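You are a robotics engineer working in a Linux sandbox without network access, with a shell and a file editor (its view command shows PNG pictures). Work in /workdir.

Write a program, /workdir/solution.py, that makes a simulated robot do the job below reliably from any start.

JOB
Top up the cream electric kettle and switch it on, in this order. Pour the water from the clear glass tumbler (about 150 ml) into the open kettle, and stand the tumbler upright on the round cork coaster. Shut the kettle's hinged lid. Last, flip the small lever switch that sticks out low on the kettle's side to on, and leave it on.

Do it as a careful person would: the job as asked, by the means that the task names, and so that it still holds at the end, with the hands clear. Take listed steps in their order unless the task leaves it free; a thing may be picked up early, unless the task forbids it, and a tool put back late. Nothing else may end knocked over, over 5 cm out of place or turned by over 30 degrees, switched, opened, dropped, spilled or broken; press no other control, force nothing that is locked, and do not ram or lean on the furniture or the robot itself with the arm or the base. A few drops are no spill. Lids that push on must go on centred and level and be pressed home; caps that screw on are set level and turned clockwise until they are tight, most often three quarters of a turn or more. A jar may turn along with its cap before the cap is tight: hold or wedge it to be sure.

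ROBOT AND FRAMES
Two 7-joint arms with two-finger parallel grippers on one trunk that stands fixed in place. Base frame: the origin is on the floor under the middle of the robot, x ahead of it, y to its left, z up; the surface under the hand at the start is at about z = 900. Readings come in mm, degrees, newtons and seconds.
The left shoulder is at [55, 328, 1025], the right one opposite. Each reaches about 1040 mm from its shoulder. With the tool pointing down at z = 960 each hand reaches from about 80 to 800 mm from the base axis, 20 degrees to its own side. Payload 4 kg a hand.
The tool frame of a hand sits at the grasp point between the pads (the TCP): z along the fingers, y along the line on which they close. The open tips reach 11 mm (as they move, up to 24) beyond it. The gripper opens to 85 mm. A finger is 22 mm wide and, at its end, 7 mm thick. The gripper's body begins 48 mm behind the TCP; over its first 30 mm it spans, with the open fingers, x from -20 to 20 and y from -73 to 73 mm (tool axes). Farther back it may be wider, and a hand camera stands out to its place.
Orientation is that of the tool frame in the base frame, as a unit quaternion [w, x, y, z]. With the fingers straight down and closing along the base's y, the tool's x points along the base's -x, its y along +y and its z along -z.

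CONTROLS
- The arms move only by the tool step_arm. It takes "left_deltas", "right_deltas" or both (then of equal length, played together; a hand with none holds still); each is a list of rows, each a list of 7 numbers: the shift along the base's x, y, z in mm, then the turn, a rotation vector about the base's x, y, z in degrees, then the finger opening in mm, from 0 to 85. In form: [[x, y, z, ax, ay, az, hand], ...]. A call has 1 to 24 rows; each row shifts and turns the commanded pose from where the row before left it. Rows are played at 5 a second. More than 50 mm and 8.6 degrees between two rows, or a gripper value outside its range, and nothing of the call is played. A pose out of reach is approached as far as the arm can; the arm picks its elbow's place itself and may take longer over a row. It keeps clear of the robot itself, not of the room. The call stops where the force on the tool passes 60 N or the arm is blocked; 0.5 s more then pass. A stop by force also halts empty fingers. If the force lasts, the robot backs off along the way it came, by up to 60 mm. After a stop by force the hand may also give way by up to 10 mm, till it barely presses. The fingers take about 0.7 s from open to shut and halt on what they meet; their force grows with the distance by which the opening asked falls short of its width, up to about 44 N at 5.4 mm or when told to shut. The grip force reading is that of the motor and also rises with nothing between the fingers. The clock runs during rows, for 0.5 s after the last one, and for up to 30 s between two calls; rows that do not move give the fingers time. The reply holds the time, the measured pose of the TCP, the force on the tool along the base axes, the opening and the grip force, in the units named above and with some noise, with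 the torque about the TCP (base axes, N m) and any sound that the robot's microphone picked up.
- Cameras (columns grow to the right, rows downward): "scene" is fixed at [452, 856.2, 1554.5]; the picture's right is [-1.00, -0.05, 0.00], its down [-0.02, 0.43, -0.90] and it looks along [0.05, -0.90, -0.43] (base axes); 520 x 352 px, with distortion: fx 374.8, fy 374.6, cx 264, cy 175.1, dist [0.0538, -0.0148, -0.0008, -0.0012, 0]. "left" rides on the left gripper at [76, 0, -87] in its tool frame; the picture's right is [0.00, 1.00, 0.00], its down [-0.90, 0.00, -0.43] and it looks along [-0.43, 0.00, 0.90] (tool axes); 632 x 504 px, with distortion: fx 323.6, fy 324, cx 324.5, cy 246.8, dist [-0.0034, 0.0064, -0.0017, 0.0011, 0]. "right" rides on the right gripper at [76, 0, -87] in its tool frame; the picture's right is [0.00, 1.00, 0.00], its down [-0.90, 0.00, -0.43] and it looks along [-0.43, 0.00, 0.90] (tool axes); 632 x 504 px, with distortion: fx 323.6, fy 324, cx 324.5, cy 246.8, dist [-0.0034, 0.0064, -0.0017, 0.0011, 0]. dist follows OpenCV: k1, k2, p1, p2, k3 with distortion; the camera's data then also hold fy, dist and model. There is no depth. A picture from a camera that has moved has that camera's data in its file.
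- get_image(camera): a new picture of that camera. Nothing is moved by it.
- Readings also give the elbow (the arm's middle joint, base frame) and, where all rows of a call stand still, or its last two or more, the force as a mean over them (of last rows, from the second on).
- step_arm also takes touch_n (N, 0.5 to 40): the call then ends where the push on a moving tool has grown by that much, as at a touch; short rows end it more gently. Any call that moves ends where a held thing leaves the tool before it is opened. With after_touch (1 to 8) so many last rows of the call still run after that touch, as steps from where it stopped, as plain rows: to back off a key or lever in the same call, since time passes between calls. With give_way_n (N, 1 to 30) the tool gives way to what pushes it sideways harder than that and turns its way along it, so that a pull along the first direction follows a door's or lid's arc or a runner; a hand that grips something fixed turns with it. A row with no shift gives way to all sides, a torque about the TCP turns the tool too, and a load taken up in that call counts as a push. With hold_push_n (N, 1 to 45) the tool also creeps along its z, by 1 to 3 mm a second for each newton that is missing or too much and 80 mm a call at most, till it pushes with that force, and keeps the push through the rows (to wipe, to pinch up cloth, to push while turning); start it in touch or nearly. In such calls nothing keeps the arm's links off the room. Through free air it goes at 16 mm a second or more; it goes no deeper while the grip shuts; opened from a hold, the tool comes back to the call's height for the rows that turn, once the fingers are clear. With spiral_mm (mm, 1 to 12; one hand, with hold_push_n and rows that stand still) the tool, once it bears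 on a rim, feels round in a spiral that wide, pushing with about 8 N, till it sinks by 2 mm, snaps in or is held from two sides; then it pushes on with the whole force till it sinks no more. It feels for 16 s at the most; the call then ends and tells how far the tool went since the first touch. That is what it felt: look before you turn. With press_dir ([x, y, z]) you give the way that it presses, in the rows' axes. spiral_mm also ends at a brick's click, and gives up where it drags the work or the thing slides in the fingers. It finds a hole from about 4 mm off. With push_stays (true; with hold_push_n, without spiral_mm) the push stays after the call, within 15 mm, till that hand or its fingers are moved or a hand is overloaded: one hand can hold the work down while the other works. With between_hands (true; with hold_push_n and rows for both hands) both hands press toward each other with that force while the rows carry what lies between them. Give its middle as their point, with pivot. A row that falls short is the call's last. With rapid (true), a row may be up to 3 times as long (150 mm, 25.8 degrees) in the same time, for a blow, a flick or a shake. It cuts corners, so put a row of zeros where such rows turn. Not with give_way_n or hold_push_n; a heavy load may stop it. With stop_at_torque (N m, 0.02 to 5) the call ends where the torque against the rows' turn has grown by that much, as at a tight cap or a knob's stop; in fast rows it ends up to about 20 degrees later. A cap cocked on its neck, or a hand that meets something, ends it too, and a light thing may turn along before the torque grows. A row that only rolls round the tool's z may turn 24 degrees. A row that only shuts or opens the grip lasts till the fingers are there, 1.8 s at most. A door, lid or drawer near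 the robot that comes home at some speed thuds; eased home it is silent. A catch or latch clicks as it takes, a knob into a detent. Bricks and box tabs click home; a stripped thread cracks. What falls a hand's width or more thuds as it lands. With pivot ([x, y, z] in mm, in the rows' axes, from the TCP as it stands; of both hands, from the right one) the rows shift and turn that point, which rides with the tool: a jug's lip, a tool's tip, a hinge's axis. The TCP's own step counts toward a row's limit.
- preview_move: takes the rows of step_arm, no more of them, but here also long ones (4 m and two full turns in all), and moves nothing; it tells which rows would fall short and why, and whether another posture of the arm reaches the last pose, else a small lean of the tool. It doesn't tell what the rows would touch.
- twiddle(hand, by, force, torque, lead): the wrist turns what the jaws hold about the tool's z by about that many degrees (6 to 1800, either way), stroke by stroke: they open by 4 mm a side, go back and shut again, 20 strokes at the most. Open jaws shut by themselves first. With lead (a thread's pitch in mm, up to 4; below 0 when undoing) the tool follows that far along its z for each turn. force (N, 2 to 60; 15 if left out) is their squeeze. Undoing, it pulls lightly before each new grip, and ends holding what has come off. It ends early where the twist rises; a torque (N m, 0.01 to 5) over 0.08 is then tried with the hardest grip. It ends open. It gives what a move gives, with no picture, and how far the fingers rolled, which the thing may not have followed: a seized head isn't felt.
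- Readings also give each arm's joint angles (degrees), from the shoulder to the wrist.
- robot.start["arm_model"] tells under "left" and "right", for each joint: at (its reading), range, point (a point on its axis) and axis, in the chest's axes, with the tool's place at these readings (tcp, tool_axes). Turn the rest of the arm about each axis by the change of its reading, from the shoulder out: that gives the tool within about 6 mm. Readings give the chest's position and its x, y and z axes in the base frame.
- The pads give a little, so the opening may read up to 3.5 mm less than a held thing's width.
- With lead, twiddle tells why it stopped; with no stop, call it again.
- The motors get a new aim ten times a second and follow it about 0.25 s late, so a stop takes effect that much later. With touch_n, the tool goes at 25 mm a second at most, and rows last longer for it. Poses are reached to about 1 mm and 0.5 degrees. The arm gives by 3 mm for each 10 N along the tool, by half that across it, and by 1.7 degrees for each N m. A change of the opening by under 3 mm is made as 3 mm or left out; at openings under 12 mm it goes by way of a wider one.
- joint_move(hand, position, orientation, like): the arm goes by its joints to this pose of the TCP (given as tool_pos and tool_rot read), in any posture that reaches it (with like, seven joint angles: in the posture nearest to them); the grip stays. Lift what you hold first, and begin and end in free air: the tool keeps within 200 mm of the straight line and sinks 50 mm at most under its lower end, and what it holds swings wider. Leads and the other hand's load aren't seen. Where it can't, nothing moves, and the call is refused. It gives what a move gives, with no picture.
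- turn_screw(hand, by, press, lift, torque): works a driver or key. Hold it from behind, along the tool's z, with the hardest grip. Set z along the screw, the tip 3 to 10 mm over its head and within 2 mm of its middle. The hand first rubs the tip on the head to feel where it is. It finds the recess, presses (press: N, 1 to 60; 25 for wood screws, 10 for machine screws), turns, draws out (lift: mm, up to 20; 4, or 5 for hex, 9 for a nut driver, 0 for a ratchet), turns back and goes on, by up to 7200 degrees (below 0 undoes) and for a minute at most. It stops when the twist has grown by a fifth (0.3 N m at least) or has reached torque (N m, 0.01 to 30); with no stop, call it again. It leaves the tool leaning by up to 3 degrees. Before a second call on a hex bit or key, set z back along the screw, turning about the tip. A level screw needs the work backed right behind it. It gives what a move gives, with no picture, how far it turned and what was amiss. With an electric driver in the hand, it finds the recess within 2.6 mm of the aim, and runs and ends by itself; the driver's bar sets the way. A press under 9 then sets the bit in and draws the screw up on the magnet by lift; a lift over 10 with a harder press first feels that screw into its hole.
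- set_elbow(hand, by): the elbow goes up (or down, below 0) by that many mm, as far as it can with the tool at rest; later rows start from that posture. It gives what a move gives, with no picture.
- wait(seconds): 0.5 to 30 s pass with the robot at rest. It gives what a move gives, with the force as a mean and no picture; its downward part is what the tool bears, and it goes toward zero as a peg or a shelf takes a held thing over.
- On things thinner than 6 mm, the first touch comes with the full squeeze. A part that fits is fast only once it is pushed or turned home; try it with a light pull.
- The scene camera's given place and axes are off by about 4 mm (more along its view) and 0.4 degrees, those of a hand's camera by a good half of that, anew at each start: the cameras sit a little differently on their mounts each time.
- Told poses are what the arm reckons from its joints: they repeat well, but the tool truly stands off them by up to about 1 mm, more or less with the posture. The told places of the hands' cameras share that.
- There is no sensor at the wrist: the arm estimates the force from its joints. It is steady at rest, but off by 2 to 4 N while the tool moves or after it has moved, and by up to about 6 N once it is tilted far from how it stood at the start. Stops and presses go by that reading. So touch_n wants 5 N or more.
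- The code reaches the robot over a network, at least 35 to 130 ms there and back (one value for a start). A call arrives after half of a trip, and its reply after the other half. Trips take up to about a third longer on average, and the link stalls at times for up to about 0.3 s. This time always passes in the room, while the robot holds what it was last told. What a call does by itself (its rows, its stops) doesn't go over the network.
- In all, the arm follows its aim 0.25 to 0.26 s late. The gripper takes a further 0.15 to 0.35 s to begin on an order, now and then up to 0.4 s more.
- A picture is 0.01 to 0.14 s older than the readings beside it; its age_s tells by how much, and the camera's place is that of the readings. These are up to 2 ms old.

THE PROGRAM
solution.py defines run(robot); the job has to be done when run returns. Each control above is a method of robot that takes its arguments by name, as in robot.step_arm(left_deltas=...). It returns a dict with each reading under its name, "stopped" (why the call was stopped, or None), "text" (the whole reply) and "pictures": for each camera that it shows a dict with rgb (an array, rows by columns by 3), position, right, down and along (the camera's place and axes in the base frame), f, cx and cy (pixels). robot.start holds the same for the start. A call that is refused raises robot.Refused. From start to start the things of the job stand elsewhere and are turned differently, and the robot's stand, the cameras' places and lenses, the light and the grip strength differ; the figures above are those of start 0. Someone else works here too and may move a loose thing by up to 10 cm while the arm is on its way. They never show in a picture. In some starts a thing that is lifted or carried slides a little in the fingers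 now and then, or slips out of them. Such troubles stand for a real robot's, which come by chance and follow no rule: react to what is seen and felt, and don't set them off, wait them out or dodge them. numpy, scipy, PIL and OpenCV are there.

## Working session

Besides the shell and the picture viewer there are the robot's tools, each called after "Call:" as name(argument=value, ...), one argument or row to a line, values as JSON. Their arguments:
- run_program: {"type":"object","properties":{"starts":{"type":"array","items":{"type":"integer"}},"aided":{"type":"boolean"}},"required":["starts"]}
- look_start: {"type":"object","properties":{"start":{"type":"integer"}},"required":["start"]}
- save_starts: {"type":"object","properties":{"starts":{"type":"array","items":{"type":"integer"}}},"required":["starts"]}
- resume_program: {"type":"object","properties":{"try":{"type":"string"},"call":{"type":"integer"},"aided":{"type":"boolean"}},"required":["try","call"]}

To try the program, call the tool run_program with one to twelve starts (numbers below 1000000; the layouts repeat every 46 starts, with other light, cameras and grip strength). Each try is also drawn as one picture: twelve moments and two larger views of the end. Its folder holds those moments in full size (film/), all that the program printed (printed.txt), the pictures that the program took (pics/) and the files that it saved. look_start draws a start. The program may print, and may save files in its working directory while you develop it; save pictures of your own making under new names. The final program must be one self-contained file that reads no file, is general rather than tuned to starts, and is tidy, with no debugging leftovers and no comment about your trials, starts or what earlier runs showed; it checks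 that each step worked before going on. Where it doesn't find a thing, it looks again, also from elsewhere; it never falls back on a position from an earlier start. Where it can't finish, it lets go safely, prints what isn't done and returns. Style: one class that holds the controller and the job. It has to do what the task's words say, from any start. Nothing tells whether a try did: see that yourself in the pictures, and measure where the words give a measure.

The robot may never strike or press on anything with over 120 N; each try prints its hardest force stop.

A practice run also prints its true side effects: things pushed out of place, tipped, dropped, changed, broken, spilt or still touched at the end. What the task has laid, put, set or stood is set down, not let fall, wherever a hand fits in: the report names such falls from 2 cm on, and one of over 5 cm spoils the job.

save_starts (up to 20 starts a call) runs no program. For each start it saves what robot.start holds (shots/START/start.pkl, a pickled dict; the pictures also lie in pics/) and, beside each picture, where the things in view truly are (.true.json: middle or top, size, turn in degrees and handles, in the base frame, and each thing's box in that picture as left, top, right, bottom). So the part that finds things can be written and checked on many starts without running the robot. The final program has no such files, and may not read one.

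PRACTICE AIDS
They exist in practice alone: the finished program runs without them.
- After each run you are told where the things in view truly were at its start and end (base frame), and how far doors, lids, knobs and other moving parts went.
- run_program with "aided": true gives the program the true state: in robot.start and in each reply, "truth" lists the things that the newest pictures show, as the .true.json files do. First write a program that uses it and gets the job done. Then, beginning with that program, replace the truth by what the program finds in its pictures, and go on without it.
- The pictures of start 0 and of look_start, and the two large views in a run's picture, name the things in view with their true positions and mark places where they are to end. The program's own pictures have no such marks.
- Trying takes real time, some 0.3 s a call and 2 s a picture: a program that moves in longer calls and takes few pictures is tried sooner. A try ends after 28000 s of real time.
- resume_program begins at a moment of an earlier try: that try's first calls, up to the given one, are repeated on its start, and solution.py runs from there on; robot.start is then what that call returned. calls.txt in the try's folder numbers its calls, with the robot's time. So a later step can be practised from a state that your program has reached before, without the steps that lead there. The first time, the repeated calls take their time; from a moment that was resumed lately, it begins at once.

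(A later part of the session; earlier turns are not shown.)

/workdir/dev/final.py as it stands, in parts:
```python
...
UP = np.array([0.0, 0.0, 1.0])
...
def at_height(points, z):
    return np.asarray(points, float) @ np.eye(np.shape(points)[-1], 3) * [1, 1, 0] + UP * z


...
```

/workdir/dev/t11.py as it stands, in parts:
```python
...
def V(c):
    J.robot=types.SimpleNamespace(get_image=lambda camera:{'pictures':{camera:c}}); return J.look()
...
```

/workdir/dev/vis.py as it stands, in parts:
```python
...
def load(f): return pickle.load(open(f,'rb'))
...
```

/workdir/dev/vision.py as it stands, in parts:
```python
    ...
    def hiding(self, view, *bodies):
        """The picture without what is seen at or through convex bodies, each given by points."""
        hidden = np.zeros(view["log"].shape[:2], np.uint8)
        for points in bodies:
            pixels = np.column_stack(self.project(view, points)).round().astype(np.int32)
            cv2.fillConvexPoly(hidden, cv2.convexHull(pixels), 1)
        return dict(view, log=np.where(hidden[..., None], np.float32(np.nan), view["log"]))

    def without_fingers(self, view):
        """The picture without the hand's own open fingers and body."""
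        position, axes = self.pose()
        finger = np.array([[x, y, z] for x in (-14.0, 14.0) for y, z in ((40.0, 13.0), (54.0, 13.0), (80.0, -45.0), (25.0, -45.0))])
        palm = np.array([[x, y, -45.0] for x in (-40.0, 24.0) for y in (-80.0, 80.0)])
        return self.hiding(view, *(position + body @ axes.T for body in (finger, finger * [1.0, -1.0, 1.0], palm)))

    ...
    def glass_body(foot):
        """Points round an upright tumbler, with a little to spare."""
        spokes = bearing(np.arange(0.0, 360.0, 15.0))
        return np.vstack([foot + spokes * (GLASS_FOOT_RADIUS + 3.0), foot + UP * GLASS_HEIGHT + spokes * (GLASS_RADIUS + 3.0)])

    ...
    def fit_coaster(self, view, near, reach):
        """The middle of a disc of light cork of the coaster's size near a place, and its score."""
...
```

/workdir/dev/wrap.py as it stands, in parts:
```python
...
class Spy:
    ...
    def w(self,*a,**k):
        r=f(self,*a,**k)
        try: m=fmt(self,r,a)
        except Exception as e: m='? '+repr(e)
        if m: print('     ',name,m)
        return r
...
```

Call:
run_program(
  starts=[19,20,21,22,23,24,25,26,27,28,29,30],
  aided=true,
)

```text
start 19: the program ran to its end; ended at 191 s after 90 calls; force stops 0; side effects: none; picture: runs/011_start19/film.png
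truly, at the start (base frame, mm): tumbler middle [414.0, 1.0, 946.0], turned -113.0 degrees; electric kettle middle [746.0, -140.0, 1014.0], turned -140.0 degrees; coaster top [363.0, 300.0, 906.0], turned -90.0 degrees; kettle lid middle [729.0, -155.0, 1172.0], turned to 82.0 degrees (shut 0.0, open 82.0); kettle switch middle [665.0, -82.0, 938.0], turned to 0.0 degrees (shut 0.0, open 14.0); coaster middle [363.0, 300.0, 903.0], turned -90.0 degrees; sponge middle [570.0, 335.0, 916.0]; teacup middle [575.0, 200.0, 931.0], turned -70.0 degrees; blue cloth middle [614.0, -339.0, 901.0], its own corners [[509.0, -255.0, 902.0], [526.0, -442.0, 902.0], [714.0, -416.0, 901.0], [693.0, -232.0, 902.0]], 95% lying open; teacup middle [570.0, 70.0, 931.0], turned -120.0 degrees; creased tissue middle [667.0, 496.0, 902.0], its own corners [[617.0, 549.0, 903.0], [626.0, 437.0, 900.0], [718.0, 443.0, 902.0], [711.0, 554.0, 902.0]], 100% lying open; dip dish middle [705.0, 220.0, 915.0], turned -90.0 degrees; teaspoon middle [720.0, 330.0, 907.0], turned -20.0 degrees
truly, at the end (base frame, mm): tumbler middle [364.0, 297.0, 952.0], turned -96.0 degrees; electric kettle middle [746.0, -140.0, 1014.0], turned -140.0 degrees; coaster top [363.0, 300.0, 906.0], turned -90.0 degrees; kettle lid middle [768.0, -123.0, 1115.0], turned to -0.0 degrees (shut 0.0, open 82.0); kettle switch middle [667.0, -82.0, 928.0], turned to 14.0 degrees (shut 0.0, open 14.0); teacup middle [570.0, 70.0, 931.0], turned -120.0 degrees; teacup middle [575.0, 200.0, 931.0], turned -70.0 degrees; dip dish middle [705.0, 220.0, 915.0], turned -90.0 degrees
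truly, parts that move: kettle lid turns from 0 (shut) to 82 (open) degrees: 82 at the start, -0 to 82 on the way, -0 at the end; kettle switch turns from 0 (shut) to 14 (open) degrees: 0 at the start, 0 to 14 on the way, 14 at the end; kitchen scale tare button slides from 0 (shut) to 2 (open) mm: -0 at the start, -0 to -0 on the way, -0 at the end

start 20: the program ran to its end; ended at 187 s after 89 calls; force stops 0; side effects: none; picture: runs/011_start20/film.png
truly, at the start (base frame, mm): tumbler middle [494.0, -163.0, 946.0], turned -2.0 degrees; electric kettle middle [796.0, -190.0, 1014.0], turned -140.0 degrees; coaster top [448.0, 139.0, 906.0], turned -137.0 degrees; kettle lid middle [779.0, -205.0, 1172.0], turned to 82.0 degrees (shut 0.0, open 82.0); kettle switch middle [715.0, -132.0, 938.0], turned to 0.0 degrees (shut 0.0, open 14.0); coaster middle [448.0, 139.0, 903.0], turned -137.0 degrees; sponge middle [620.0, 285.0, 916.0]; teacup middle [625.0, 150.0, 931.0], turned -70.0 degrees; blue cloth middle [664.0, -389.0, 901.0], its own corners [[559.0, -305.0, 902.0], [576.0, -492.0, 902.0], [764.0, -466.0, 901.0], [743.0, -282.0, 902.0]], 95% lying open; creased tissue middle [717.0, 446.0, 902.0], its own corners [[667.0, 499.0, 903.0], [676.0, 387.0, 900.0], [768.0, 393.0, 902.0], [761.0, 504.0, 902.0]], 100% lying open; teacup middle [620.0, 20.0, 931.0], turned -120.0 degrees
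truly, at the end (base frame, mm): tumbler middle [448.0, 133.0, 952.0], turned -5.0 degrees; electric kettle middle [796.0, -190.0, 1014.0], turned -140.0 degrees; coaster top [448.0, 139.0, 906.0], turned -137.0 degrees; kettle lid middle [818.0, -173.0, 1115.0], turned to -0.0 degrees (shut 0.0, open 82.0); kettle switch middle [717.0, -132.0, 928.0], turned to 14.0 degrees (shut 0.0, open 14.0); teacup middle [620.0, 20.0, 931.0], turned -120.0 degrees; teacup middle [625.0, 150.0, 931.0], turned -70.0 degrees; coaster middle [448.0, 139.0, 903.0], turned -137.0 degrees; dip dish middle [755.0, 170.0, 915.0], turned -90.0 degrees
truly, parts that move: kettle lid turns from 0 (shut) to 82 (open) degrees: 82 at the start, -0 to 82 on the way, -0 at the end; kettle switch turns from 0 (shut) to 14 (open) degrees: 0 at the start, 0 to 14 on the way, 14 at the end; kitchen scale tare button slides from 0 (shut) to 2 (open) mm: -0 at the start, -0 to -0 on the way, -0 at the end

start 21: the program ran to its end; ended at 195 s after 91 calls; force stops 0; side effects: none; picture: runs/011_start21/film.png
truly, at the start (base frame, mm): tumbler middle [414.0, -146.0, 946.0], turned -76.0 degrees; electric kettle middle [796.0, -140.0, 1014.0], turned -140.0 degrees; coaster top [420.0, 234.0, 906.0], turned 19.0 degrees; kettle lid middle [779.0, -155.0, 1172.0], turned to 82.0 degrees (shut 0.0, open 82.0); kettle switch middle [715.0, -82.0, 938.0], turned to 0.0 degrees (shut 0.0, open 14.0); coaster middle [420.0, 234.0, 903.0], turned 19.0 degrees; sponge middle [620.0, 335.0, 916.0]; teacup middle [625.0, 200.0, 931.0], turned -70.0 degrees; blue cloth middle [664.0, -339.0, 901.0], its own corners [[559.0, -255.0, 902.0], [576.0, -442.0, 902.0],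 [764.0, -416.0, 901.0], [743.0, -232.0, 902.0]], 95% lying open; teacup middle [620.0, 70.0, 931.0], turned -120.0 degrees; creased tissue middle [717.0, 496.0, 902.0], its own corners [[667.0, 549.0, 903.0], [676.0, 437.0, 900.0], [768.0, 443.0, 902.0], [761.0, 554.0, 902.0]], 100% lying open
truly, at the end (base frame, mm): tumbler middle [419.0, 236.0, 952.0], turned -70.0 degrees; electric kettle middle [796.0, -140.0, 1014.0], turned -140.0 degrees; coaster top [420.0, 234.0, 906.0], turned 19.0 degrees; kettle lid middle [818.0, -123.0, 1115.0], turned to -0.0 degrees (shut 0.0, open 82.0); kettle switch middle [717.0, -82.0, 928.0], turned to 14.0 degrees (shut 0.0, open 14.0); teacup middle [620.0, 70.0, 931.0], turned -120.0 degrees; teacup middle [625.0, 200.0, 931.0], turned -70.0 degrees
truly, parts that move: kettle lid turns from 0 (shut) to 82 (open) degrees: 82 at the start, -0 to 82 on the way, -0 at the end; kettle switch turns from 0 (shut) to 14 (open) degrees: 0 at the start, 0 to 14 on the way, 14 at the end; kitchen scale tare button slides from 0 (shut) to 2 (open) mm: -0 at the start, -0 to -0 on the way, -0 at the end

start 22: the program ran to its end; ended at 196 s after 92 calls; force stops 0; side effects: none; picture: runs/011_start22/film.png
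truly, at the start (base frame, mm): tumbler middle [369.0, -197.0, 946.0], turned 26.0 degrees; electric kettle middle [746.0, -190.0, 1014.0], turned -140.0 degrees; coaster top [313.0, 169.0, 906.0], turned 168.0 degrees; kettle lid middle [729.0, -205.0, 1172.0], turned to 82.0 degrees (shut 0.0, open 82.0); kettle switch middle [665.0, -132.0, 938.0], turned to 0.0 degrees (shut 0.0, open 14.0); coaster middle [313.0, 169.0, 903.0], turned 168.0 degrees; sponge middle [570.0, 285.0, 916.0]; teacup middle [575.0, 150.0, 931.0], turned -70.0 degrees; blue cloth middle [614.0, -389.0, 901.0], its own corners [[509.0, -305.0, 902.0], [526.0, -492.0, 902.0], [714.0, -466.0, 901.0], [693.0, -282.0, 902.0]], 95% lying open; creased tissue middle [667.0, 446.0, 902.0], its own corners [[617.0, 499.0, 903.0], [626.0, 387.0, 900.0], [718.0, 393.0, 902.0], [711.0, 504.0, 902.0]], 100% lying open; teacup middle [570.0, 20.0, 931.0], turned -120.0 degrees; dip dish middle [705.0, 170.0, 915.0], turned -90.0 degrees; teaspoon middle [720.0, 280.0, 907.0], turned -20.0 degrees
truly, at the end (base frame, mm): tumbler middle [315.0, 162.0, 952.0], turned 25.0 degrees; electric kettle middle [746.0, -190.0, 1014.0], turned -140.0 degrees; coaster top [313.0, 169.0, 906.0], turned 168.0 degrees; kettle lid middle [768.0, -173.0, 1115.0], turned to -0.0 degrees (shut 0.0, open 82.0); kettle switch middle [667.0, -132.0, 928.0], turned to 14.0 degrees (shut 0.0, open 14.0); teacup middle [570.0, 20.0, 931.0], turned -120.0 degrees; teacup middle [575.0, 150.0, 931.0], turned -70.0 degrees; dip dish middle [705.0, 170.0, 915.0], turned -90.0 degrees
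truly, parts that move: kettle lid turns from 0 (shut) to 82 (open) degrees: 82 at the start, -0 to 82 on the way, -0 at the end; kettle switch turns from 0 (shut) to 14 (open) degrees: 0 at the start, 0 to 14 on the way, 14 at the end; kitchen scale tare button slides from 0 (shut) to 2 (open) mm: -0 at the start, -0 to -0 on the way, -0 at the end

start 23: the program ran to its end; ended at 195 s after 91 calls; force stops 0; side effects: none; picture: runs/011_start23/film.png
truly, at the start (base frame, mm): tumbler middle [310.0, 28.0, 946.0], turned 105.0 degrees; electric kettle middle [746.0, -140.0, 1014.0], turned -140.0 degrees; coaster top [362.0, 202.0, 906.0], turned 127.0 degrees; kettle lid middle [729.0, -155.0, 1172.0], turned to 82.0 degrees (shut 0.0, open 82.0); kettle switch middle [665.0, -82.0, 938.0], turned to 0.0 degrees (shut 0.0, open 14.0); coaster middle [362.0, 202.0, 903.0], turned 127.0 degrees; sponge middle [570.0, 335.0, 916.0]; teacup middle [575.0, 200.0, 931.0], turned -70.0 degrees; blue cloth middle [614.0, -339.0, 901.0], its own corners [[509.0, -255.0, 902.0], [526.0, -442.0, 902.0], [714.0, -416.0, 901.0], [693.0, -232.0, 902.0]], 95% lying open; teacup middle [570.0, 70.0, 931.0], turned -120.0 degrees; creased tissue middle [667.0, 496.0, 902.0], its own corners [[617.0, 549.0, 903.0], [626.0, 437.0, 900.0], [718.0, 443.0, 902.0], [711.0, 554.0, 902.0]], 100% lying open; dip dish middle [705.0, 220.0, 915.0], turned -90.0 degrees; teaspoon middle [720.0, 330.0, 907.0], turned -20.0 degrees
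truly, at the end (base frame, mm): tumbler middle [361.0, 203.0, 952.0], turned 121.0 degrees; electric kettle middle [746.0, -140.0, 1014.0], turned -140.0 degrees; coaster top [362.0, 202.0, 906.0], turned 127.0 degrees; kettle lid middle [768.0, -123.0, 1115.0], turned to -0.0 degrees (shut 0.0, open 82.0); kettle switch middle [667.0, -82.0, 928.0], turned to 14.0 degrees (shut 0.0, open 14.0); teacup middle [570.0, 70.0, 931.0], turned -120.0 degrees; teacup middle [575.0, 200.0, 931.0], turned -70.0 degrees; dip dish middle [705.0, 220.0, 915.0], turned -90.0 degrees
truly, parts that move: kettle lid turns from 0 (shut) to 82 (open) degrees: 82 at the start, -0 to 82 on the way, -0 at the end; kettle switch turns from 0 (shut) to 14 (open) degrees: 0 at the start, 0 to 14 on the way, 14 at the end; kitchen scale tare button slides from 0 (shut) to 2 (open) mm: -0 at the start, -0 to -0 on the way, -0 at the end

start 24: the program ran to its end; ended at 183 s after 91 calls; force stops 0; side effects: none; picture: runs/011_start24/film.png
truly, at the start (base frame, mm): tumbler middle [410.0, -131.0, 946.0], turned 36.0 degrees; electric kettle middle [746.0, -190.0, 1014.0], turned -140.0 degrees; coaster top [333.0, 29.0, 906.0], turned -52.0 degrees; kettle lid middle [729.0, -205.0, 1172.0], turned to 82.0 degrees (shut 0.0, open 82.0); kettle switch middle [665.0, -132.0, 938.0], turned to 0.0 degrees (shut 0.0, open 14.0); sponge middle [570.0, 285.0, 916.0]; teacup middle [575.0, 150.0, 931.0], turned -70.0 degrees; blue cloth middle [614.0, -389.0, 901.0], its own corners [[509.0, -305.0, 902.0], [526.0, -492.0, 902.0], [714.0, -466.0, 901.0], [693.0, -282.0, 902.0]], 95% lying open; coaster middle [333.0, 29.0, 903.0], turned -52.0 degrees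; creased tissue middle [667.0, 446.0, 902.0], its own corners [[617.0, 499.0, 903.0], [626.0, 387.0, 900.0], [718.0, 393.0, 902.0], [711.0, 504.0, 902.0]], 100% lying open; teacup middle [570.0, 20.0, 931.0], turned -120.0 degrees; dip dish middle [705.0, 170.0, 915.0], turned -90.0 degrees; teaspoon middle [720.0, 280.0, 907.0], turned -20.0 degrees
truly, at the end (base frame, mm): tumbler middle [334.0, 27.0, 952.0], turned 21.0 degrees; electric kettle middle [746.0, -190.0, 1014.0], turned -140.0 degrees; coaster top [333.0, 29.0, 906.0], turned -52.0 degrees; kettle lid middle [768.0, -173.0, 1115.0], turned to -0.0 degrees (shut 0.0, open 82.0); kettle switch middle [667.0, -132.0, 928.0], turned to 14.0 degrees (shut 0.0, open 14.0); teacup middle [570.0, 20.0, 931.0], turned -120.0 degrees; teacup middle [575.0, 150.0, 931.0], turned -70.0 degrees; dip dish middle [705.0, 170.0, 915.0], turned -90.0 degrees; coaster middle [333.0, 29.0, 903.0], turned -52.0 degrees
truly, parts that move: kettle lid turns from 0 (shut) to 82 (open) degrees: 82 at the start, -0 to 82 on the way, -0 at the end; kettle switch turns from 0 (shut) to 14 (open) degrees: 0 at the start, 0 to 14 on the way, 14 at the end; kitchen scale tare button slides from 0 (shut) to 2 (open) mm: -0 at the start, -0 to -0 on the way, -0 at the end

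start 25: the program ran to its end; ended at 195 s after 91 calls; force stops 0; side effects: none; picture: runs/011_start25/film.png
truly, at the start (base frame, mm): tumbler middle [414.0, -134.0, 946.0], turned -129.0 degrees; electric kettle middle [746.0, -190.0, 1014.0], turned -140.0 degrees; coaster top [304.0, 136.0, 906.0], turned 155.0 degrees; kettle lid middle [729.0, -205.0, 1172.0], turned to 82.0 degrees (shut 0.0, open 82.0); kettle switch middle [665.0, -132.0, 938.0], turned to 0.0 degrees (shut 0.0, open 14.0); sponge middle [570.0, 285.0, 916.0]; coaster middle [304.0, 136.0, 903.0], turned 155.0 degrees; teacup middle [575.0, 150.0, 931.0], turned -70.0 degrees; blue cloth middle [614.0, -389.0, 901.0], its own corners [[509.0, -305.0, 902.0], [526.0, -492.0, 902.0], [714.0, -466.0, 901.0], [693.0, -282.0, 902.0]], 95% lying open; creased tissue middle [667.0, 446.0, 902.0], its own corners [[617.0, 499.0, 903.0], [626.0, 387.0, 900.0], [718.0, 393.0, 902.0], [711.0, 504.0, 902.0]], 100% lying open; teacup middle [570.0, 20.0, 931.0], turned -120.0 degrees; dip dish middle [705.0, 170.0, 915.0], turned -90.0 degrees; teaspoon middle [720.0, 280.0, 907.0], turned -20.0 degrees
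truly, at the end (base frame, mm): tumbler middle [304.0, 135.0, 952.0], turned -148.0 degrees; electric kettle middle [746.0, -190.0, 1014.0], turned -140.0 degrees; coaster top [304.0, 136.0, 906.0], turned 155.0 degrees; kettle lid middle [768.0, -173.0, 1115.0], turned to -0.0 degrees (shut 0.0, open 82.0); kettle switch middle [667.0, -132.0, 928.0], turned to 14.0 degrees (shut 0.0, open 14.0); teacup middle [570.0, 20.0, 931.0], turned -120.0 degrees; teacup middle [575.0, 150.0, 931.0], turned -70.0 degrees; dip dish middle [705.0, 170.0, 915.0], turned -90.0 degrees
truly, parts that move: kettle lid turns from 0 (shut) to 82 (open) degrees: 82 at the start, -0 to 82 on the way, -0 at the end; kettle switch turns from 0 (shut) to 14 (open) degrees: 0 at the start, 0 to 14 on the way, 14 at the end; kitchen scale tare button slides from 0 (shut) to 2 (open) mm: -0 at the start, -0 to -0 on the way, -0 at the end

start 26: the program ran to its end; ended at 194 s after 93 calls; force stops 0; side effects: none; picture: runs/011_start26/film.png
truly, at the start (base frame, mm): tumbler middle [274.0, -53.0, 946.0], turned 90.0 degrees; electric kettle middle [746.0, -190.0, 1014.0], turned -140.0 degrees; coaster top [289.0, 122.0, 906.0], turned -75.0 degrees; kettle lid middle [729.0, -205.0, 1172.0], turned to 82.0 degrees (shut 0.0, open 82.0); kettle switch middle [665.0, -132.0, 938.0], turned to 0.0 degrees (shut 0.0, open 14.0); sponge middle [570.0, 285.0, 916.0]; coaster middle [289.0, 122.0, 903.0], turned -75.0 degrees; teacup middle [575.0, 150.0, 931.0], turned -70.0 degrees; blue cloth middle [614.0, -389.0, 901.0], its own corners [[509.0, -305.0, 902.0], [526.0, -492.0, 902.0], [714.0, -466.0, 901.0], [693.0, -282.0, 902.0]], 95% lying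 open; creased tissue middle [667.0, 446.0, 902.0], its own corners [[617.0, 499.0, 903.0], [626.0, 387.0, 900.0], [718.0, 393.0, 902.0], [711.0, 504.0, 902.0]], 100% lying open; cloth drawer middle [456.0, -265.0, 746.0], slid to 0.0 (shut 0.0, open 370.0); teacup middle [570.0, 20.0, 931.0], turned -120.0 degrees; tea drawer middle [456.0, 185.0, 746.0], slid to -0.0 (shut 0.0, open 370.0); dip dish middle [705.0, 170.0, 915.0], turned -90.0 degrees; teaspoon middle [720.0, 280.0, 907.0], turned -20.0 degrees
truly, at the end (base frame, mm): tumbler middle [288.0, 114.0, 952.0], turned 99.0 degrees; electric kettle middle [746.0, -190.0, 1014.0], turned -140.0 degrees; coaster top [289.0, 122.0, 906.0], turned -75.0 degrees; kettle lid middle [768.0, -173.0, 1115.0], turned to -0.0 degrees (shut 0.0, open 82.0); kettle switch middle [667.0, -132.0, 928.0], turned to 14.0 degrees (shut 0.0, open 14.0); teacup middle [570.0, 20.0, 931.0], turned -120.0 degrees; teacup middle [575.0, 150.0, 931.0], turned -70.0 degrees; dip dish middle [705.0, 170.0, 915.0], turned -90.0 degrees
truly, parts that move: kettle lid turns from 0 (shut) to 82 (open) degrees: 82 at the start, -0 to 82 on the way, -0 at the end; kettle switch turns from 0 (shut) to 14 (open) degrees: 0 at the start, 0 to 14 on the way, 14 at the end; cloth drawer slides from 0 (shut) to 370 (open) mm: 0 at the start, 0 to 0 on the way, 0 at the end; tea drawer slides from 0 (shut) to 370 (open) mm: -0 at the start, -0 to -0 on the way, -0 at the end; kitchen scale tare button slides from 0 (shut) to 2 (open) mm: -0 at the start, -0 to -0 on the way, -0 at the end

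start 27: the program ran to its end; ended at 193 s after 91 calls; force stops 0; side effects: none; picture: runs/011_start27/film.png
truly, at the start (base frame, mm): tumbler middle [421.0, 42.0, 946.0], turned 35.0 degrees; electric kettle middle [796.0, -140.0, 1014.0], turned -140.0 degrees; coaster top [349.0, 239.0, 906.0], turned 48.0 degrees; kettle lid middle [779.0, -155.0, 1172.0], turned to 82.0 degrees (shut 0.0, open 82.0); kettle switch middle [715.0, -82.0, 938.0], turned to 0.0 degrees (shut 0.0, open 14.0); coaster middle [349.0, 239.0, 903.0], turned 48.0 degrees; sponge middle [620.0, 335.0, 916.0]; teacup middle [625.0, 200.0, 931.0], turned -70.0 degrees; blue cloth middle [664.0, -339.0, 901.0], its own corners [[559.0, -255.0, 902.0], [576.0, -442.0, 902.0], [764.0, -416.0, 901.0], [743.0, -232.0, 902.0]], 95% lying open; teacup middle [620.0, 70.0, 931.0], turned -120.0 degrees; tea drawer middle [506.0, 235.0, 746.0], slid to -0.0 (shut 0.0, open 370.0); cloth drawer middle [506.0, -215.0, 746.0], slid to 0.0 (shut 0.0, open 370.0); creased tissue middle [717.0, 496.0, 902.0], its own corners [[667.0, 549.0, 903.0], [676.0, 437.0, 900.0], [768.0, 443.0, 902.0], [761.0, 554.0, 902.0]], 100% lying open
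truly, at the end (base frame, mm): tumbler middle [353.0, 238.0, 952.0], turned 38.0 degrees; electric kettle middle [796.0, -140.0, 1014.0], turned -140.0 degrees; coaster top [349.0, 239.0, 906.0], turned 48.0 degrees; kettle lid middle [818.0, -123.0, 1115.0], turned to -0.0 degrees (shut 0.0, open 82.0); kettle switch middle [717.0, -82.0, 928.0], turned to 14.0 degrees (shut 0.0, open 14.0); teacup middle [620.0, 70.0, 931.0], turned -120.0 degrees; teacup middle [625.0, 200.0, 931.0], turned -70.0 degrees
truly, parts that move: kettle lid turns from 0 (shut) to 82 (open) degrees: 82 at the start, -0 to 82 on the way, -0 at the end; kettle switch turns from 0 (shut) to 14 (open) degrees: 0 at the start, 0 to 14 on the way, 14 at the end; tea drawer slides from 0 (shut) to 370 (open) mm: -0 at the start, -0 to -0 on the way, -0 at the end; cloth drawer slides from 0 (shut) to 370 (open) mm: 0 at the start, 0 to 0 on the way, 0 at the end; kitchen scale tare button slides from 0 (shut) to 2 (open) mm: -0 at the start, -0 to -0 on the way, -0 at the end

start 28: the program ran to its end; ended at 190 s after 91 calls; force stops 0; side effects: none; picture: runs/011_start28/film.png
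truly, at the start (base frame, mm): tumbler middle [348.0, -105.0, 946.0], turned -175.0 degrees; electric kettle middle [746.0, -140.0, 1014.0], turned -140.0 degrees; coaster top [288.0, 37.0, 906.0], turned -172.0 degrees; kettle lid middle [729.0, -155.0, 1172.0], turned to 82.0 degrees (shut 0.0, open 82.0); kettle switch middle [665.0, -82.0, 938.0], turned to 0.0 degrees (shut 0.0, open 14.0); sponge middle [570.0, 335.0, 916.0]; teacup middle [575.0, 200.0, 931.0], turned -70.0 degrees; blue cloth middle [614.0, -339.0, 901.0], its own corners [[509.0, -255.0, 902.0], [526.0, -442.0, 902.0], [714.0, -416.0, 901.0], [693.0, -232.0, 902.0]], 95% lying open; teacup middle [570.0, 70.0, 931.0], turned -120.0 degrees; coaster middle [288.0, 37.0, 903.0], turned -172.0 degrees; creased tissue middle [667.0, 496.0, 902.0], its own corners [[617.0, 549.0, 903.0], [626.0, 437.0, 900.0], [718.0, 443.0, 902.0], [711.0, 554.0, 902.0]], 100% lying open; dip dish middle [705.0, 220.0, 915.0], turned -90.0 degrees; teaspoon middle [720.0, 330.0, 907.0], turned -20.0 degrees
truly, at the end (base frame, mm): tumbler middle [289.0, 32.0, 952.0], turned 175.0 degrees; electric kettle middle [746.0, -140.0, 1014.0], turned -140.0 degrees; coaster top [288.0, 37.0, 906.0], turned -172.0 degrees; kettle lid middle [768.0, -123.0, 1115.0], turned to -0.0 degrees (shut 0.0, open 82.0); kettle switch middle [667.0, -82.0, 928.0], turned to 14.0 degrees (shut 0.0, open 14.0); teacup middle [570.0, 70.0, 931.0], turned -120.0 degrees; teacup middle [575.0, 200.0, 931.0], turned -70.0 degrees; dip dish middle [705.0, 220.0, 915.0], turned -90.0 degrees
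truly, parts that move: kettle lid turns from 0 (shut) to 82 (open) degrees: 82 at the start, -0 to 82 on the way, -0 at the end; kettle switch turns from 0 (shut) to 14 (open) degrees: 0 at the start, 0 to 14 on the way, 14 at the end; kitchen scale tare button slides from 0 (shut) to 2 (open) mm: -0 at the start, -0 to -0 on the way, -0 at the end

start 29: the program ran to its end; ended at 189 s after 91 calls; force stops 0; side effects: none; picture: runs/011_start29/film.png
truly, at the start (base frame, mm): tumbler middle [462.0, -151.0, 946.0], turned 75.0 degrees; electric kettle middle [796.0, -140.0, 1014.0], turned -140.0 degrees; coaster top [345.0, 142.0, 906.0], turned -53.0 degrees; kettle lid middle [779.0, -155.0, 1172.0], turned to 82.0 degrees (shut 0.0, open 82.0); kettle switch middle [715.0, -82.0, 938.0], turned to 0.0 degrees (shut 0.0, open 14.0); coaster middle [345.0, 142.0, 903.0], turned -53.0 degrees; sponge middle [620.0, 335.0, 916.0]; teacup middle [625.0, 200.0, 931.0], turned -70.0 degrees; blue cloth middle [664.0, -339.0, 901.0], its own corners [[559.0, -255.0, 902.0], [576.0, -442.0, 902.0], [764.0, -416.0, 901.0], [743.0, -232.0, 902.0]], 95% lying open; teacup middle [620.0, 70.0, 931.0], turned -120.0 degrees; creased tissue middle [717.0, 496.0, 902.0], its own corners [[667.0, 549.0, 903.0], [676.0, 437.0, 900.0], [768.0, 443.0, 902.0], [761.0, 554.0, 902.0]], 100% lying open
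truly, at the end (base frame, mm): tumbler middle [346.0, 141.0, 952.0], turned 59.0 degrees; electric kettle middle [796.0, -140.0, 1014.0], turned -140.0 degrees; coaster top [345.0, 142.0, 906.0], turned -53.0 degrees; kettle lid middle [818.0, -123.0, 1115.0], turned to -0.0 degrees (shut 0.0, open 82.0); kettle switch middle [717.0, -82.0, 928.0], turned to 14.0 degrees (shut 0.0, open 14.0); teacup middle [620.0, 70.0, 931.0], turned -120.0 degrees; teacup middle [625.0, 200.0, 931.0], turned -70.0 degrees
truly, parts that move: kettle lid turns from 0 (shut) to 82 (open) degrees: 82 at the start, -0 to 82 on the way, -0 at the end; kettle switch turns from 0 (shut) to 14 (open) degrees: 0 at the start, 0 to 14 on the way, 14 at the end; kitchen scale tare button slides from 0 (shut) to 2 (open) mm: -0 at the start, -0 to -0 on the way, -0 at the end

start 30: the program ran to its end; ended at 185 s after 91 calls; force stops 0; side effects: none; picture: runs/011_start30/film.png
truly, at the start (base frame, mm): tumbler middle [421.0, -140.0, 946.0], turned 56.0 degrees; electric kettle middle [796.0, -140.0, 1014.0], turned -140.0 degrees; coaster top [346.0, 298.0, 906.0], turned -73.0 degrees; kettle lid middle [779.0, -155.0, 1172.0], turned to 82.0 degrees (shut 0.0, open 82.0); kettle switch middle [715.0, -82.0, 938.0], turned to 0.0 degrees (shut 0.0, open 14.0); coaster middle [346.0, 298.0, 903.0], turned -73.0 degrees; sponge middle [620.0, 335.0, 916.0]; teacup middle [625.0, 200.0, 931.0], turned -70.0 degrees; blue cloth middle [664.0, -339.0, 901.0], its own corners [[559.0, -255.0, 902.0], [576.0, -442.0, 902.0], [764.0, -416.0, 901.0], [743.0, -232.0, 902.0]], 95% lying open; teacup middle [620.0, 70.0, 931.0], turned -120.0 degrees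; creased tissue middle [717.0, 496.0, 902.0], its own corners [[667.0, 549.0, 903.0], [676.0, 437.0, 900.0], [768.0, 443.0, 902.0], [761.0, 554.0, 902.0]], 100% lying open
truly, at the end (base frame, mm): tumbler middle [344.0, 292.0, 952.0], turned 54.0 degrees; electric kettle middle [796.0, -140.0, 1014.0], turned -140.0 degrees; coaster top [346.0, 298.0, 906.0], turned -73.0 degrees; kettle lid middle [818.0, -123.0, 1115.0], turned to -0.0 degrees (shut 0.0, open 82.0); kettle switch middle [717.0, -82.0, 928.0], turned to 14.0 degrees (shut 0.0, open 14.0); teacup middle [620.0, 70.0, 931.0], turned -120.0 degrees; teacup middle [625.0, 200.0, 931.0], turned -70.0 degrees
truly, parts that move: kettle lid turns from 0 (shut) to 82 (open) degrees: 82 at the start, -0 to 82 on the way, -0 at the end; kettle switch turns from 0 (shut) to 14 (open) degrees: 0 at the start, 0 to 14 on the way, 14 at the end; kitchen scale tare button slides from 0 (shut) to 2 (open) mm: -0 at the start, -0 to -0 on the way, -0 at the end
```

```bash
cd /workdir; python3 dev/rep.py 011
```

```text
== runs/011_start19 done 4 ['cpu 35']
  rate [-2 1] 1.21 | glass [-1 1] 0.96 [-1 1] 0.94 [-1 2] 0.93 [-1 1] 0.95 [-0 -0] 0.94
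  coaster [-2 -2] 0.53 [-0 0] 0.95 [391 -432] 0.00 | [-1 -0] 0.90 [-1 0] 0.95 | head -86 -> -86 -71 -> -71
  kettle [-1 -1] 0.4 0.82 0.72 [2 3] 112.0 0.76 0.38 | held min 0.33 grips [48 1 0 0] [55 -1 0 -4] [59 1 1 -5] | bend 22.0 108.0 q5 152.0 q7 152.0 elbow 1283 lamp ['True']
== runs/011_start20 done 4 ['cpu 36']
  rate [-2 -3] 0.88 | glass [-3 2] 0.92 [-2 3] 0.90 [-2 3] 0.94 [-2 3] 0.88 [-2 1] 0.84
  coaster [-1 -6] 0.84 [-1 -3] 0.70 [246 -374] 0.15 | [-1 -3] 0.85 [-3 1] 0.92 | head -74 -> -74 -77 -> -77
  kettle [-0 -3] 0.3 0.76 0.57 [-1 -3] -1.9 0.71 0.17 | held min 0.79 grips [48 1 0 0] | bend 23.0 109.0 q5 150.0 q7 155.0 elbow 1226 lamp ['True']
== runs/011_start21 done 4 ['cpu 35']
  rate [-1 2] 1.14 | glass [0 -0] 0.94 [0 -1] 0.93 [-0 -0] 0.88 [-0 -0] 0.93 [-0 -0] 0.81
  coaster [-0 2] 0.85 [2 3] 0.76 [-78 -306] 0.18 | [0 1] 0.80 [0 1] 0.91 | head -84 -> -84 -70 -> -70
  kettle [-1 1] 0.1 0.84 0.56 [3 4] 116.9 0.74 0.33 | held min 0.36 grips [47 1 0 0] [43 -3 2 -7] [38 3 0 -3] [49 6 -1 -2] | bend 25.0 108.0 q5 148.0 q7 147.0 elbow 1257 lamp ['True']
== runs/011_start22 done 4 ['cpu 35']
  rate [-1 -3] 0.92 | glass [1 4] 0.91 [1 4] 0.95 [1 4] 0.95 [1 4] 0.92 [2 2] 0.84
  coaster [-0 -1] 0.87 [-2 -0] 0.31 [-26 -469] 0.18 | [2 -3] 0.83 [2 1] 0.88 | head -89 -> -89 -100 -> -100
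  kettle [-0 0] 0.3 0.77 0.65 [-3 -3] 124.2 0.73 0.16 | held min 0.75 grips [47 -1 0 0] | bend 19.0 108.0 q5 154.0 q7 158.0 elbow 1270 lamp ['True']
== runs/011_start23 done 4 ['cpu 33']
  rate [-0 3] 0.79 | glass [-1 -1] 0.79 [-1 -2] 0.76 [-0 -1] 0.85 [-1 -2] 0.75 [0 -4] 0.91
  coaster [-0 -1] 0.90 [0 -0] 0.56 [393 -334] 0.00 | [-0 -3] 0.83 [-1 -2] 0.92 | head -104 -> -104 -85 -> -85
  kettle [1 0] 0.6 0.81 0.66 [-0 -2] 112.7 0.75 0.38 | held min 0.38 grips [48 1 0 0] [58 8 0 1] | bend 22.0 108.0 q5 151.0 q7 152.0 elbow 1282 lamp ['True']
== runs/011_start24 done 4 ['cpu 34']
  rate [2 -2] 0.89 | glass [1 -0] 0.91 [0 0] 0.91 [-0 0] 0.89 [-0 -1] 0.89 [0 -2] 0.86
  coaster [4 0] 0.87 [3 -2] 0.88 [1 0] 0.42 | [1 -2] 0.87 [0 -1] 0.92 | head -86 -> -86 -101 -> -101
  kettle [4 1] 0.9 0.80 0.60 [-0 -4] 118.0 0.77 0.18 | held min 0.8 grips [48 0 0 0] | bend 18.0 108.0 q5 156.0 q7 160.0 elbow 1267 lamp ['True']
== runs/011_start25 done 4 ['cpu 35']
  rate [1 1] 1.02 [1 0] 1.02 | glass [-0 2] 0.95 [-1 2] 0.91 [-1 2] 0.89 [-1 1] 0.89 [1 2] 0.79
  coaster [1 2] 0.90 [-0 0] 0.55 [455 -321] 0.00 | [1 1] 0.80 [1 2] 0.91 | head -84 -> -84 -102 -> -102
  kettle [1 1] 0.8 0.78 0.64 [-3 5] 118.3 0.75 0.18 | held min 0.81 grips [47 0 0 0] | bend 17.0 108.0 q5 154.0 q7 159.0 elbow 1270 lamp ['True']
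== runs/011_start26 done 4 ['cpu 33']
  rate [0 -5] 0.61 | glass [0 1] 0.70 [0 1] 0.86 [1 2] 0.83 [0 2] 0.78 [1 -1] 0.76
  coaster [1 -6] 0.87 [-2 -5] 0.66 [470 -313] 0.00 | [-0 -4] 0.82 [0 -1] 0.94 | head -108 -> -108 -107 -> -107
  kettle [3 -4] 0.9 0.75 0.61 [5 0] 124.8 0.73 0.17 | held min 0.41 grips [47 -0 0 0] [51 2 -0 -3] | bend 17.0 108.0 q5 155.0 q7 160.0 elbow 1267 lamp ['True']
== runs/011_start27 done 4 ['cpu 36']
  rate [5 0] 0.76 | glass [2 -3] 0.89 [2 -3] 0.88 [2 -3] 0.86 [2 -3] 0.88 [3 -5] 0.82
  coaster [6 -1] 0.79 [5 -4] 0.53 [ -4 -317] 0.17 | [4 -3] 0.75 [2 -4] 0.88 | head -85 -> -85 -84 -> -84
  kettle [6 -2] 0.1 0.79 0.51 [2 3] 116.5 0.78 0.33 | held min 0.8 grips [48 1 0 0] | bend 26.0 108.0 q5 149.0 q7 148.0 elbow 1237 lamp ['True']
== runs/011_start28 done 4 ['cpu 33']
  rate [4 -4] 1.40 | glass [2 -2] 0.91 [2 -2] 0.95 [1 -1] 0.87 [1 -1] 0.86 [2 -3] 0.70
  coaster [6 -2] 0.92 [5 -4] 0.93 [ 6 -225] 0.18 | [2 -5] 0.90 [1 -4] 0.95 | head -94 -> -94 -108 -> -108
  kettle [6 -1] 0.4 0.80 0.67 [-2 2] 112.3 0.75 0.38 | held min 0.3 grips [48 -0 0 0] [35 6 -1 -1] | bend 22.0 108.0 q5 150.0 q7 151.0 elbow 1278 lamp ['True']
== runs/011_start29 done 4 ['cpu 34']
  rate [2 1] 1.00 [2 0] 1.00 | glass [-1 1] 0.95 [-1 2] 0.97 [-1 2] 0.94 [-1 2] 0.93 [-1 2] 0.83
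  coaster [2 1] 0.91 [-0 0] 0.57 [-30 -206] 0.13 | [1 1] 0.86 [-0 1] 0.93 | head -77 -> -77 -93 -> -93
  kettle [0 2] 0.5 0.81 0.56 [8 4] 117.0 0.70 0.33 | held min 0.83 grips [48 1 0 0] | bend 25.0 108.0 q5 148.0 q7 148.0 elbow 1248 lamp ['True']
== runs/011_start30 done 4 ['cpu 33']
  rate [-5 0] 0.70 | glass [-5 1] 0.89 [-4 1] 0.88 [-4 1] 0.89 [-4 1] 0.87 [-4 1] 0.77
  coaster [-5 -3] 0.44 [-1 -1] 0.88 [350 -486] 0.15 | [-2 -2] 0.74 [-2 -0] 0.92 | head -85 -> -85 -76 -> -76
  kettle [-2 -4] -0.7 0.73 0.52 [-0 1] 117.0 0.76 0.32 | held min 0.68 grips [48 1 0 0] | bend 27.0 109.0 q5 148.0 q7 146.0 elbow 1244 lamp ['True']
```

```bash
cd /workdir; cat > dev/slides.py <<'E'
import sys,glob,re
import numpy as np
for d in sorted(sum([glob.glob(f'runs/{a}_start*') for a in sys.argv[1:]],[])):
    prev=None; out=[]
    for l in open(d+'/printed.txt'):
        m=re.search(r'^#(\d+) (\w+) t(\d+) p\[(.*?)\].* w([\d.]+) .*in\[(.*?)\] tilt(\d+)',l)
        if not m: continue
        v=np.array(m.group(6).split(),float); w=float(m.group(5))
        if w>82: prev=None; continue
        if prev is not None and np.linalg.norm(v-prev[0])>2.9: out.append(f"#{m.group(1)}{m.group(2)[:2]} dt{int(m.group(3))-prev[2]} d{(v-prev[0]).astype(int).tolist()} w{w-prev[1]:+.1f} tilt{m.group(7)}")
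        prev=(v,w,int(m.group(3)))
    if out: print(d[5:],' | '.join(out).replace(', ',','))
E
python3 dev/slides.py 009 010 011
```

```text
009_start0 #27st dt2 d[-17,0,5] w+1.5 tilt0 | #47st dt5 d[5,0,0] w-0.7 tilt0 | #51jo dt3 d[6,1,-1] w-1.2 tilt1 | #57jo dt2 d[5,0,0] w-0.7 tilt1 | #59st dt2 d[4,-1,-1] w-0.4 tilt1
009_start1 #45st dt6 d[-1,3,-1] w+0.0 tilt0
009_start5 #48st dt2 d[3,0,0] w-0.4 tilt2 | #57jo dt3 d[3,-1,0] w-0.4 tilt14
010_start11 #28st dt3 d[-36,0,8] w+2.4 tilt1 | #60st dt2 d[-22,-1,4] w+2.4 tilt4 | #66jo dt2 d[-5,1,2] w+0.4 tilt3 | #79st dt6 d[4,1,-1] w-0.4 tilt3
010_start16 #48jo dt2 d[0,-1,4] w+0.0 tilt3
010_start3 #37st dt3 d[-3,0,4] w+0.0 tilt3 | #47st dt5 d[5,0,0] w-0.3 tilt3 | #52jo dt3 d[4,0,-1] w-0.5 tilt12 | #57jo dt2 d[4,1,-1] w-0.3 tilt15
011_start19 #40st dt5 d[4,0,1] w-0.8 tilt79 | #58st dt3 d[5,0,0] w-0.4 tilt1
011_start20 #45st dt6 d[4,1,0] w+0.0 tilt0
011_start21 #29jo dt2 d[-7,-1,3] w+0.0 tilt3 | #45st dt6 d[9,0,-1] w-1.2 tilt2
011_start23 #47st dt6 d[4,2,-1] w-0.9 tilt1 | #52jo dt4 d[8,-1,3] w-0.3 tilt15
011_start26 #47st dt6 d[3,-1,0] w+0.0 tilt1 | #49st dt1 d[6,1,1] w-0.7 tilt2
011_start28 #45st dt6 d[3,-1,5] w-1.0 tilt2 | #46st dt2 d[-6,0,3] w+1.0 tilt2 | #48jo dt2 d[-7,0,1] w+0.3 tilt2
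011_start30 #45st dt6 d[0,-5,1] w+0.0 tilt1
```

```bash
cd /workdir; cat dev/t11.py; cat dev/show.py; ls runs/011_start19/*.pkl | xargs -n1 basename | tr '\n' ' '
```

```text
import sys,glob,json,time,types; sys.path.insert(0,'dev')
from vis import load,tr,trueK,proj
exec(open('dev/final.py').read())
np.set_printoptions(precision=2,suppress=True,linewidth=200)
st=load('shots/0/start.pkl'); J=KettleJob(types.SimpleNamespace(start=st))
def V(c):
    J.robot=types.SimpleNamespace(get_image=lambda camera:{'pictures':{camera:c}}); return J.look()
def pose(c):
    s=c['state']; w,x,y,z=s['left_tool_rot']; return np.array(s['left_tool_pos']),Rotation.from_quat([x,y,z,w]).as_matrix()
import sys,pickle,cv2,numpy as np
ims=[]
for f in sys.argv[2:]:
    im=pickle.load(open(f,'rb'))['rgb'][:,:,::-1] if f.endswith('pkl') else cv2.imread(f)
    im=(255*(im/255.)**0.7).astype(np.uint8); cv2.putText(im,f.split('/')[-1][:-4],(5,16),0,0.5,(0,255,255),1); ims.append(im)
h=max(i.shape[0] for i in ims); w=max(i.shape[1] for i in ims)
ims=[cv2.copyMakeBorder(i,0,h-i.shape[0],0,w-i.shape[1],0) for i in ims]
n=3 if len(ims)>4 or len(ims)==3 else min(2,len(ims))
while len(ims)%n: ims.append(ims[0]*0)
cv2.imwrite(sys.argv[1],np.vstack([np.hstack(ims[i:i+n]) for i in range(0,len(ims),n)]))
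004_survey_left.pkl 007_survey_left.pkl 010_survey_left.pkl 013_find_kettle_left.pkl 014_find_kettle_right.pkl 017_close_in_left.pkl 019_close_in_left.pkl 021_close_in_left.pkl 023_close_in_left.pkl 025_take_hold_left.pkl 030_check_grip_left.pkl 033_check_grip_left.pkl 034_kettle_has_moved_right.pkl 036_kettle_has_moved_right.pkl 037_check_grip_left.pkl 039_check_grip_left.pkl 041_check_grip_left.pkl 044_check_grip_left.pkl 053_check_grip_left.pkl 054_stand_on_coaster_left.pkl 057_check_grip_left.pkl 059_check_grip_left.pkl 065_glass_is_on_coaster_left.pkl 069_find_kettle_left.pkl 070_find_kettle_right.pkl 080_find_kettle_left.pkl 081_find_kettle_right.pkl 087_switch_on_left.pkl 
```

```bash
cd /workdir; d=runs/011_start19; python3 dev/show.py dev/m1.png $d/054_stand_on_coaster_left.pkl $d/057_check_grip_left.pkl $d/059_check_grip_left.pkl $d/065_glass_is_on_coaster_left.pkl
```

```text
(no output)
```

View /workdir/dev/m1.png

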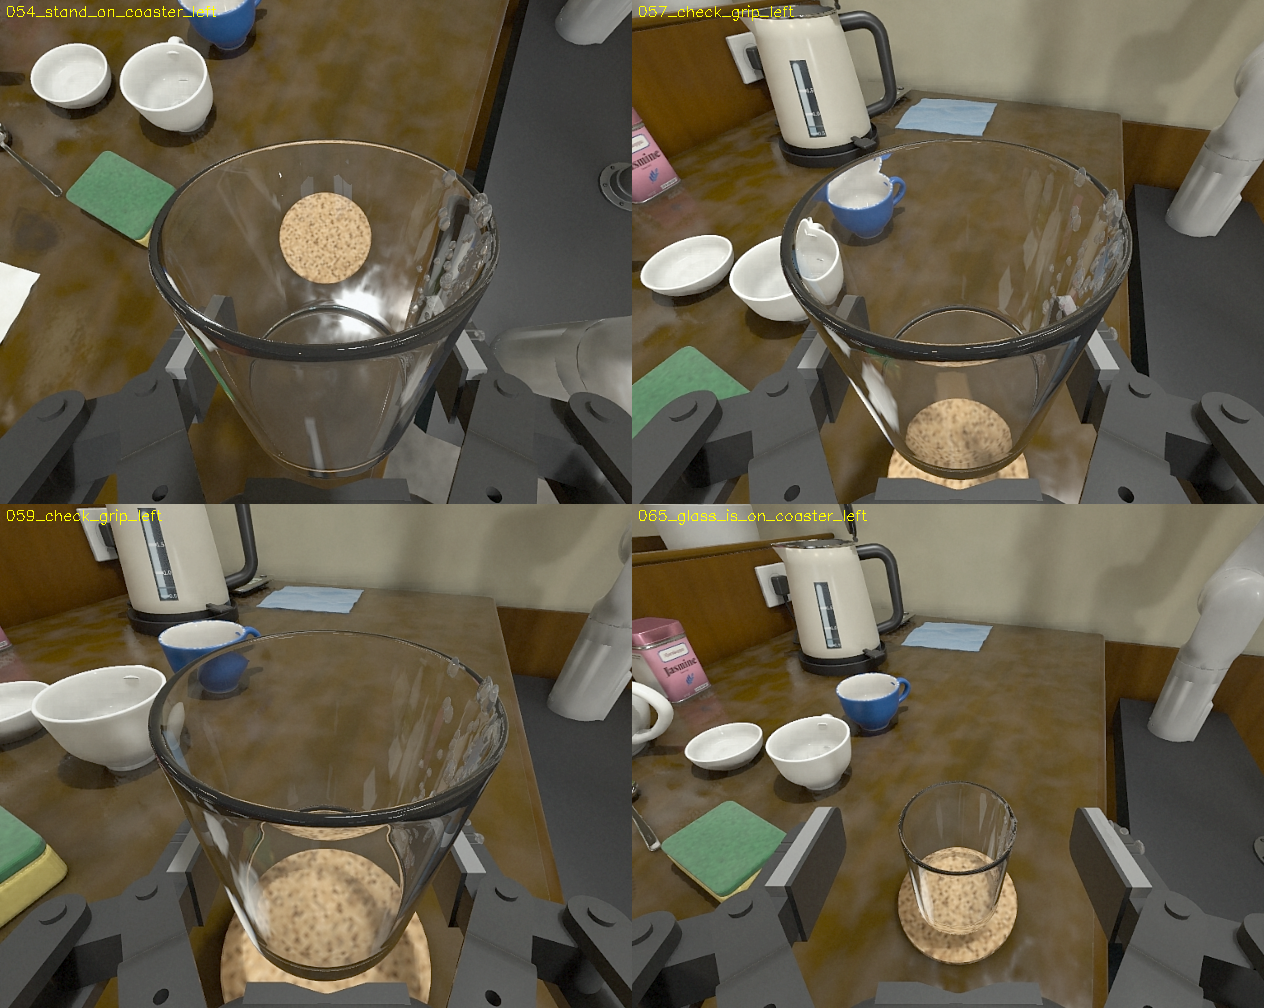

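```bash
cd /workdir; cat > dev/t18.py <<'E'
exec(open('dev/t11.py').read())
import pickle,re
np.set_printoptions(precision=0,suppress=True,linewidth=200)
for d in sorted(glob.glob('runs/01[01]_start*')):
    fs=sorted(glob.glob(d+'/*_check_grip_left.pkl'))
    todo=[fs[-1]]+([f for f in fs if '043_' in f] if d.endswith('start11') else [])
    for f in todo:
        c=pickle.load(open(f,'rb')); v=V(c); J.readings.update(c['state'])
        T=[t for t in c['truth'] if t['name']=='tumbler'][0]; foot=np.array(T['centre'])-46*UP
        C=[t for t in c['truth'] if t['name']=='coaster' and 'top' in t]; C=np.array(C[0]['top']) if C and f==fs[-1] else at_height(foot,906)
        v2=J.without_fingers(J.hiding(v,J.glass_body(foot)))
        m,s=J.fit_coaster(v2,C,25.)
        print(f[9:16],(m-C)[:2],round(s,2),end=' | ')
E
python3 dev/t18.py
```

```text
start10 [ 7. 10.] 0.0 | start11 [ 7. 10.] 0.0 | start11 [ 7. 10.] 0.0 | start12 [ 7. 10.] 0.0 | start14 [ 7. 10.] 0.0 | start15 [ 7. 10.] 0.0 | start16 [ 4. -9.] 0.0 | start17 [ 7. 10.] 0.0 | start18 [ 7. 10.] 0.0 | start3/ [-1. 22.] 0.0 | start4/ [ 7. 10.] 0.0 | start7/ [ 7. 10.] 0.0 | start9/ [ 7. 10.] 0.0 | start19 [ 7. 10.] 0.0 | start20 [ 7. 10.] 0.0 | start21 [ 7. 10.] 0.0 | start22 [ 7. 10.] 0.0 | start23 [ 7. 10.] 0.0 | start24 [ 7. 10.] 0.0 | start25 [ 7. 10.] 0.0 | start26 [ 7. 10.] 0.0 | start27 [ 7. 10.] 0.0 | start28 [ 7. 10.] 0.0 | start29 [ 7. 10.] 0.0 | start30 [ 7. 10.] 0.0 | 
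```

```bash
cd /workdir; cat > dev/t19.py <<'E'
exec(open('dev/t11.py').read())
import pickle,re
ims=[]
for d in ['runs/011_start19','runs/010_start11','runs/011_start25','runs/010_start7']:
    f=sorted(glob.glob(d+'/*_check_grip_left.pkl'))[-1]
    c=pickle.load(open(f,'rb')); v=V(c); J.readings.update(c['state'])
    T=[t for t in c['truth'] if t['name']=='tumbler'][0]; foot=np.array(T['centre'])-46*UP
    v2=J.without_fingers(J.hiding(v,J.glass_body(foot)))
    im=c['rgb'][:,:,::-1].copy(); m=np.isnan(v2['log'][...,0]); im[m]=im[m]//2+np.array([100,0,0],np.uint8)
    ims.append(im[200:]); print(foot,[t['top'] for t in c['truth'] if 'top' in t and t['name']=='coaster'])
cv2.imwrite('dev/m1.png',np.vstack([np.hstack(ims[:2]),np.hstack(ims[2:])]))
E
python3 dev/t19.py
```

```text
[365. 295. 949.] [[363.0, 300.0, 906.0]]
[306. 259. 949.] [[306.0, 264.0, 906.0]]
[305. 135. 947.] [[304.0, 136.0, 906.0]]
[322. -75. 950.] [[326.0, -76.0, 906.0]]
```

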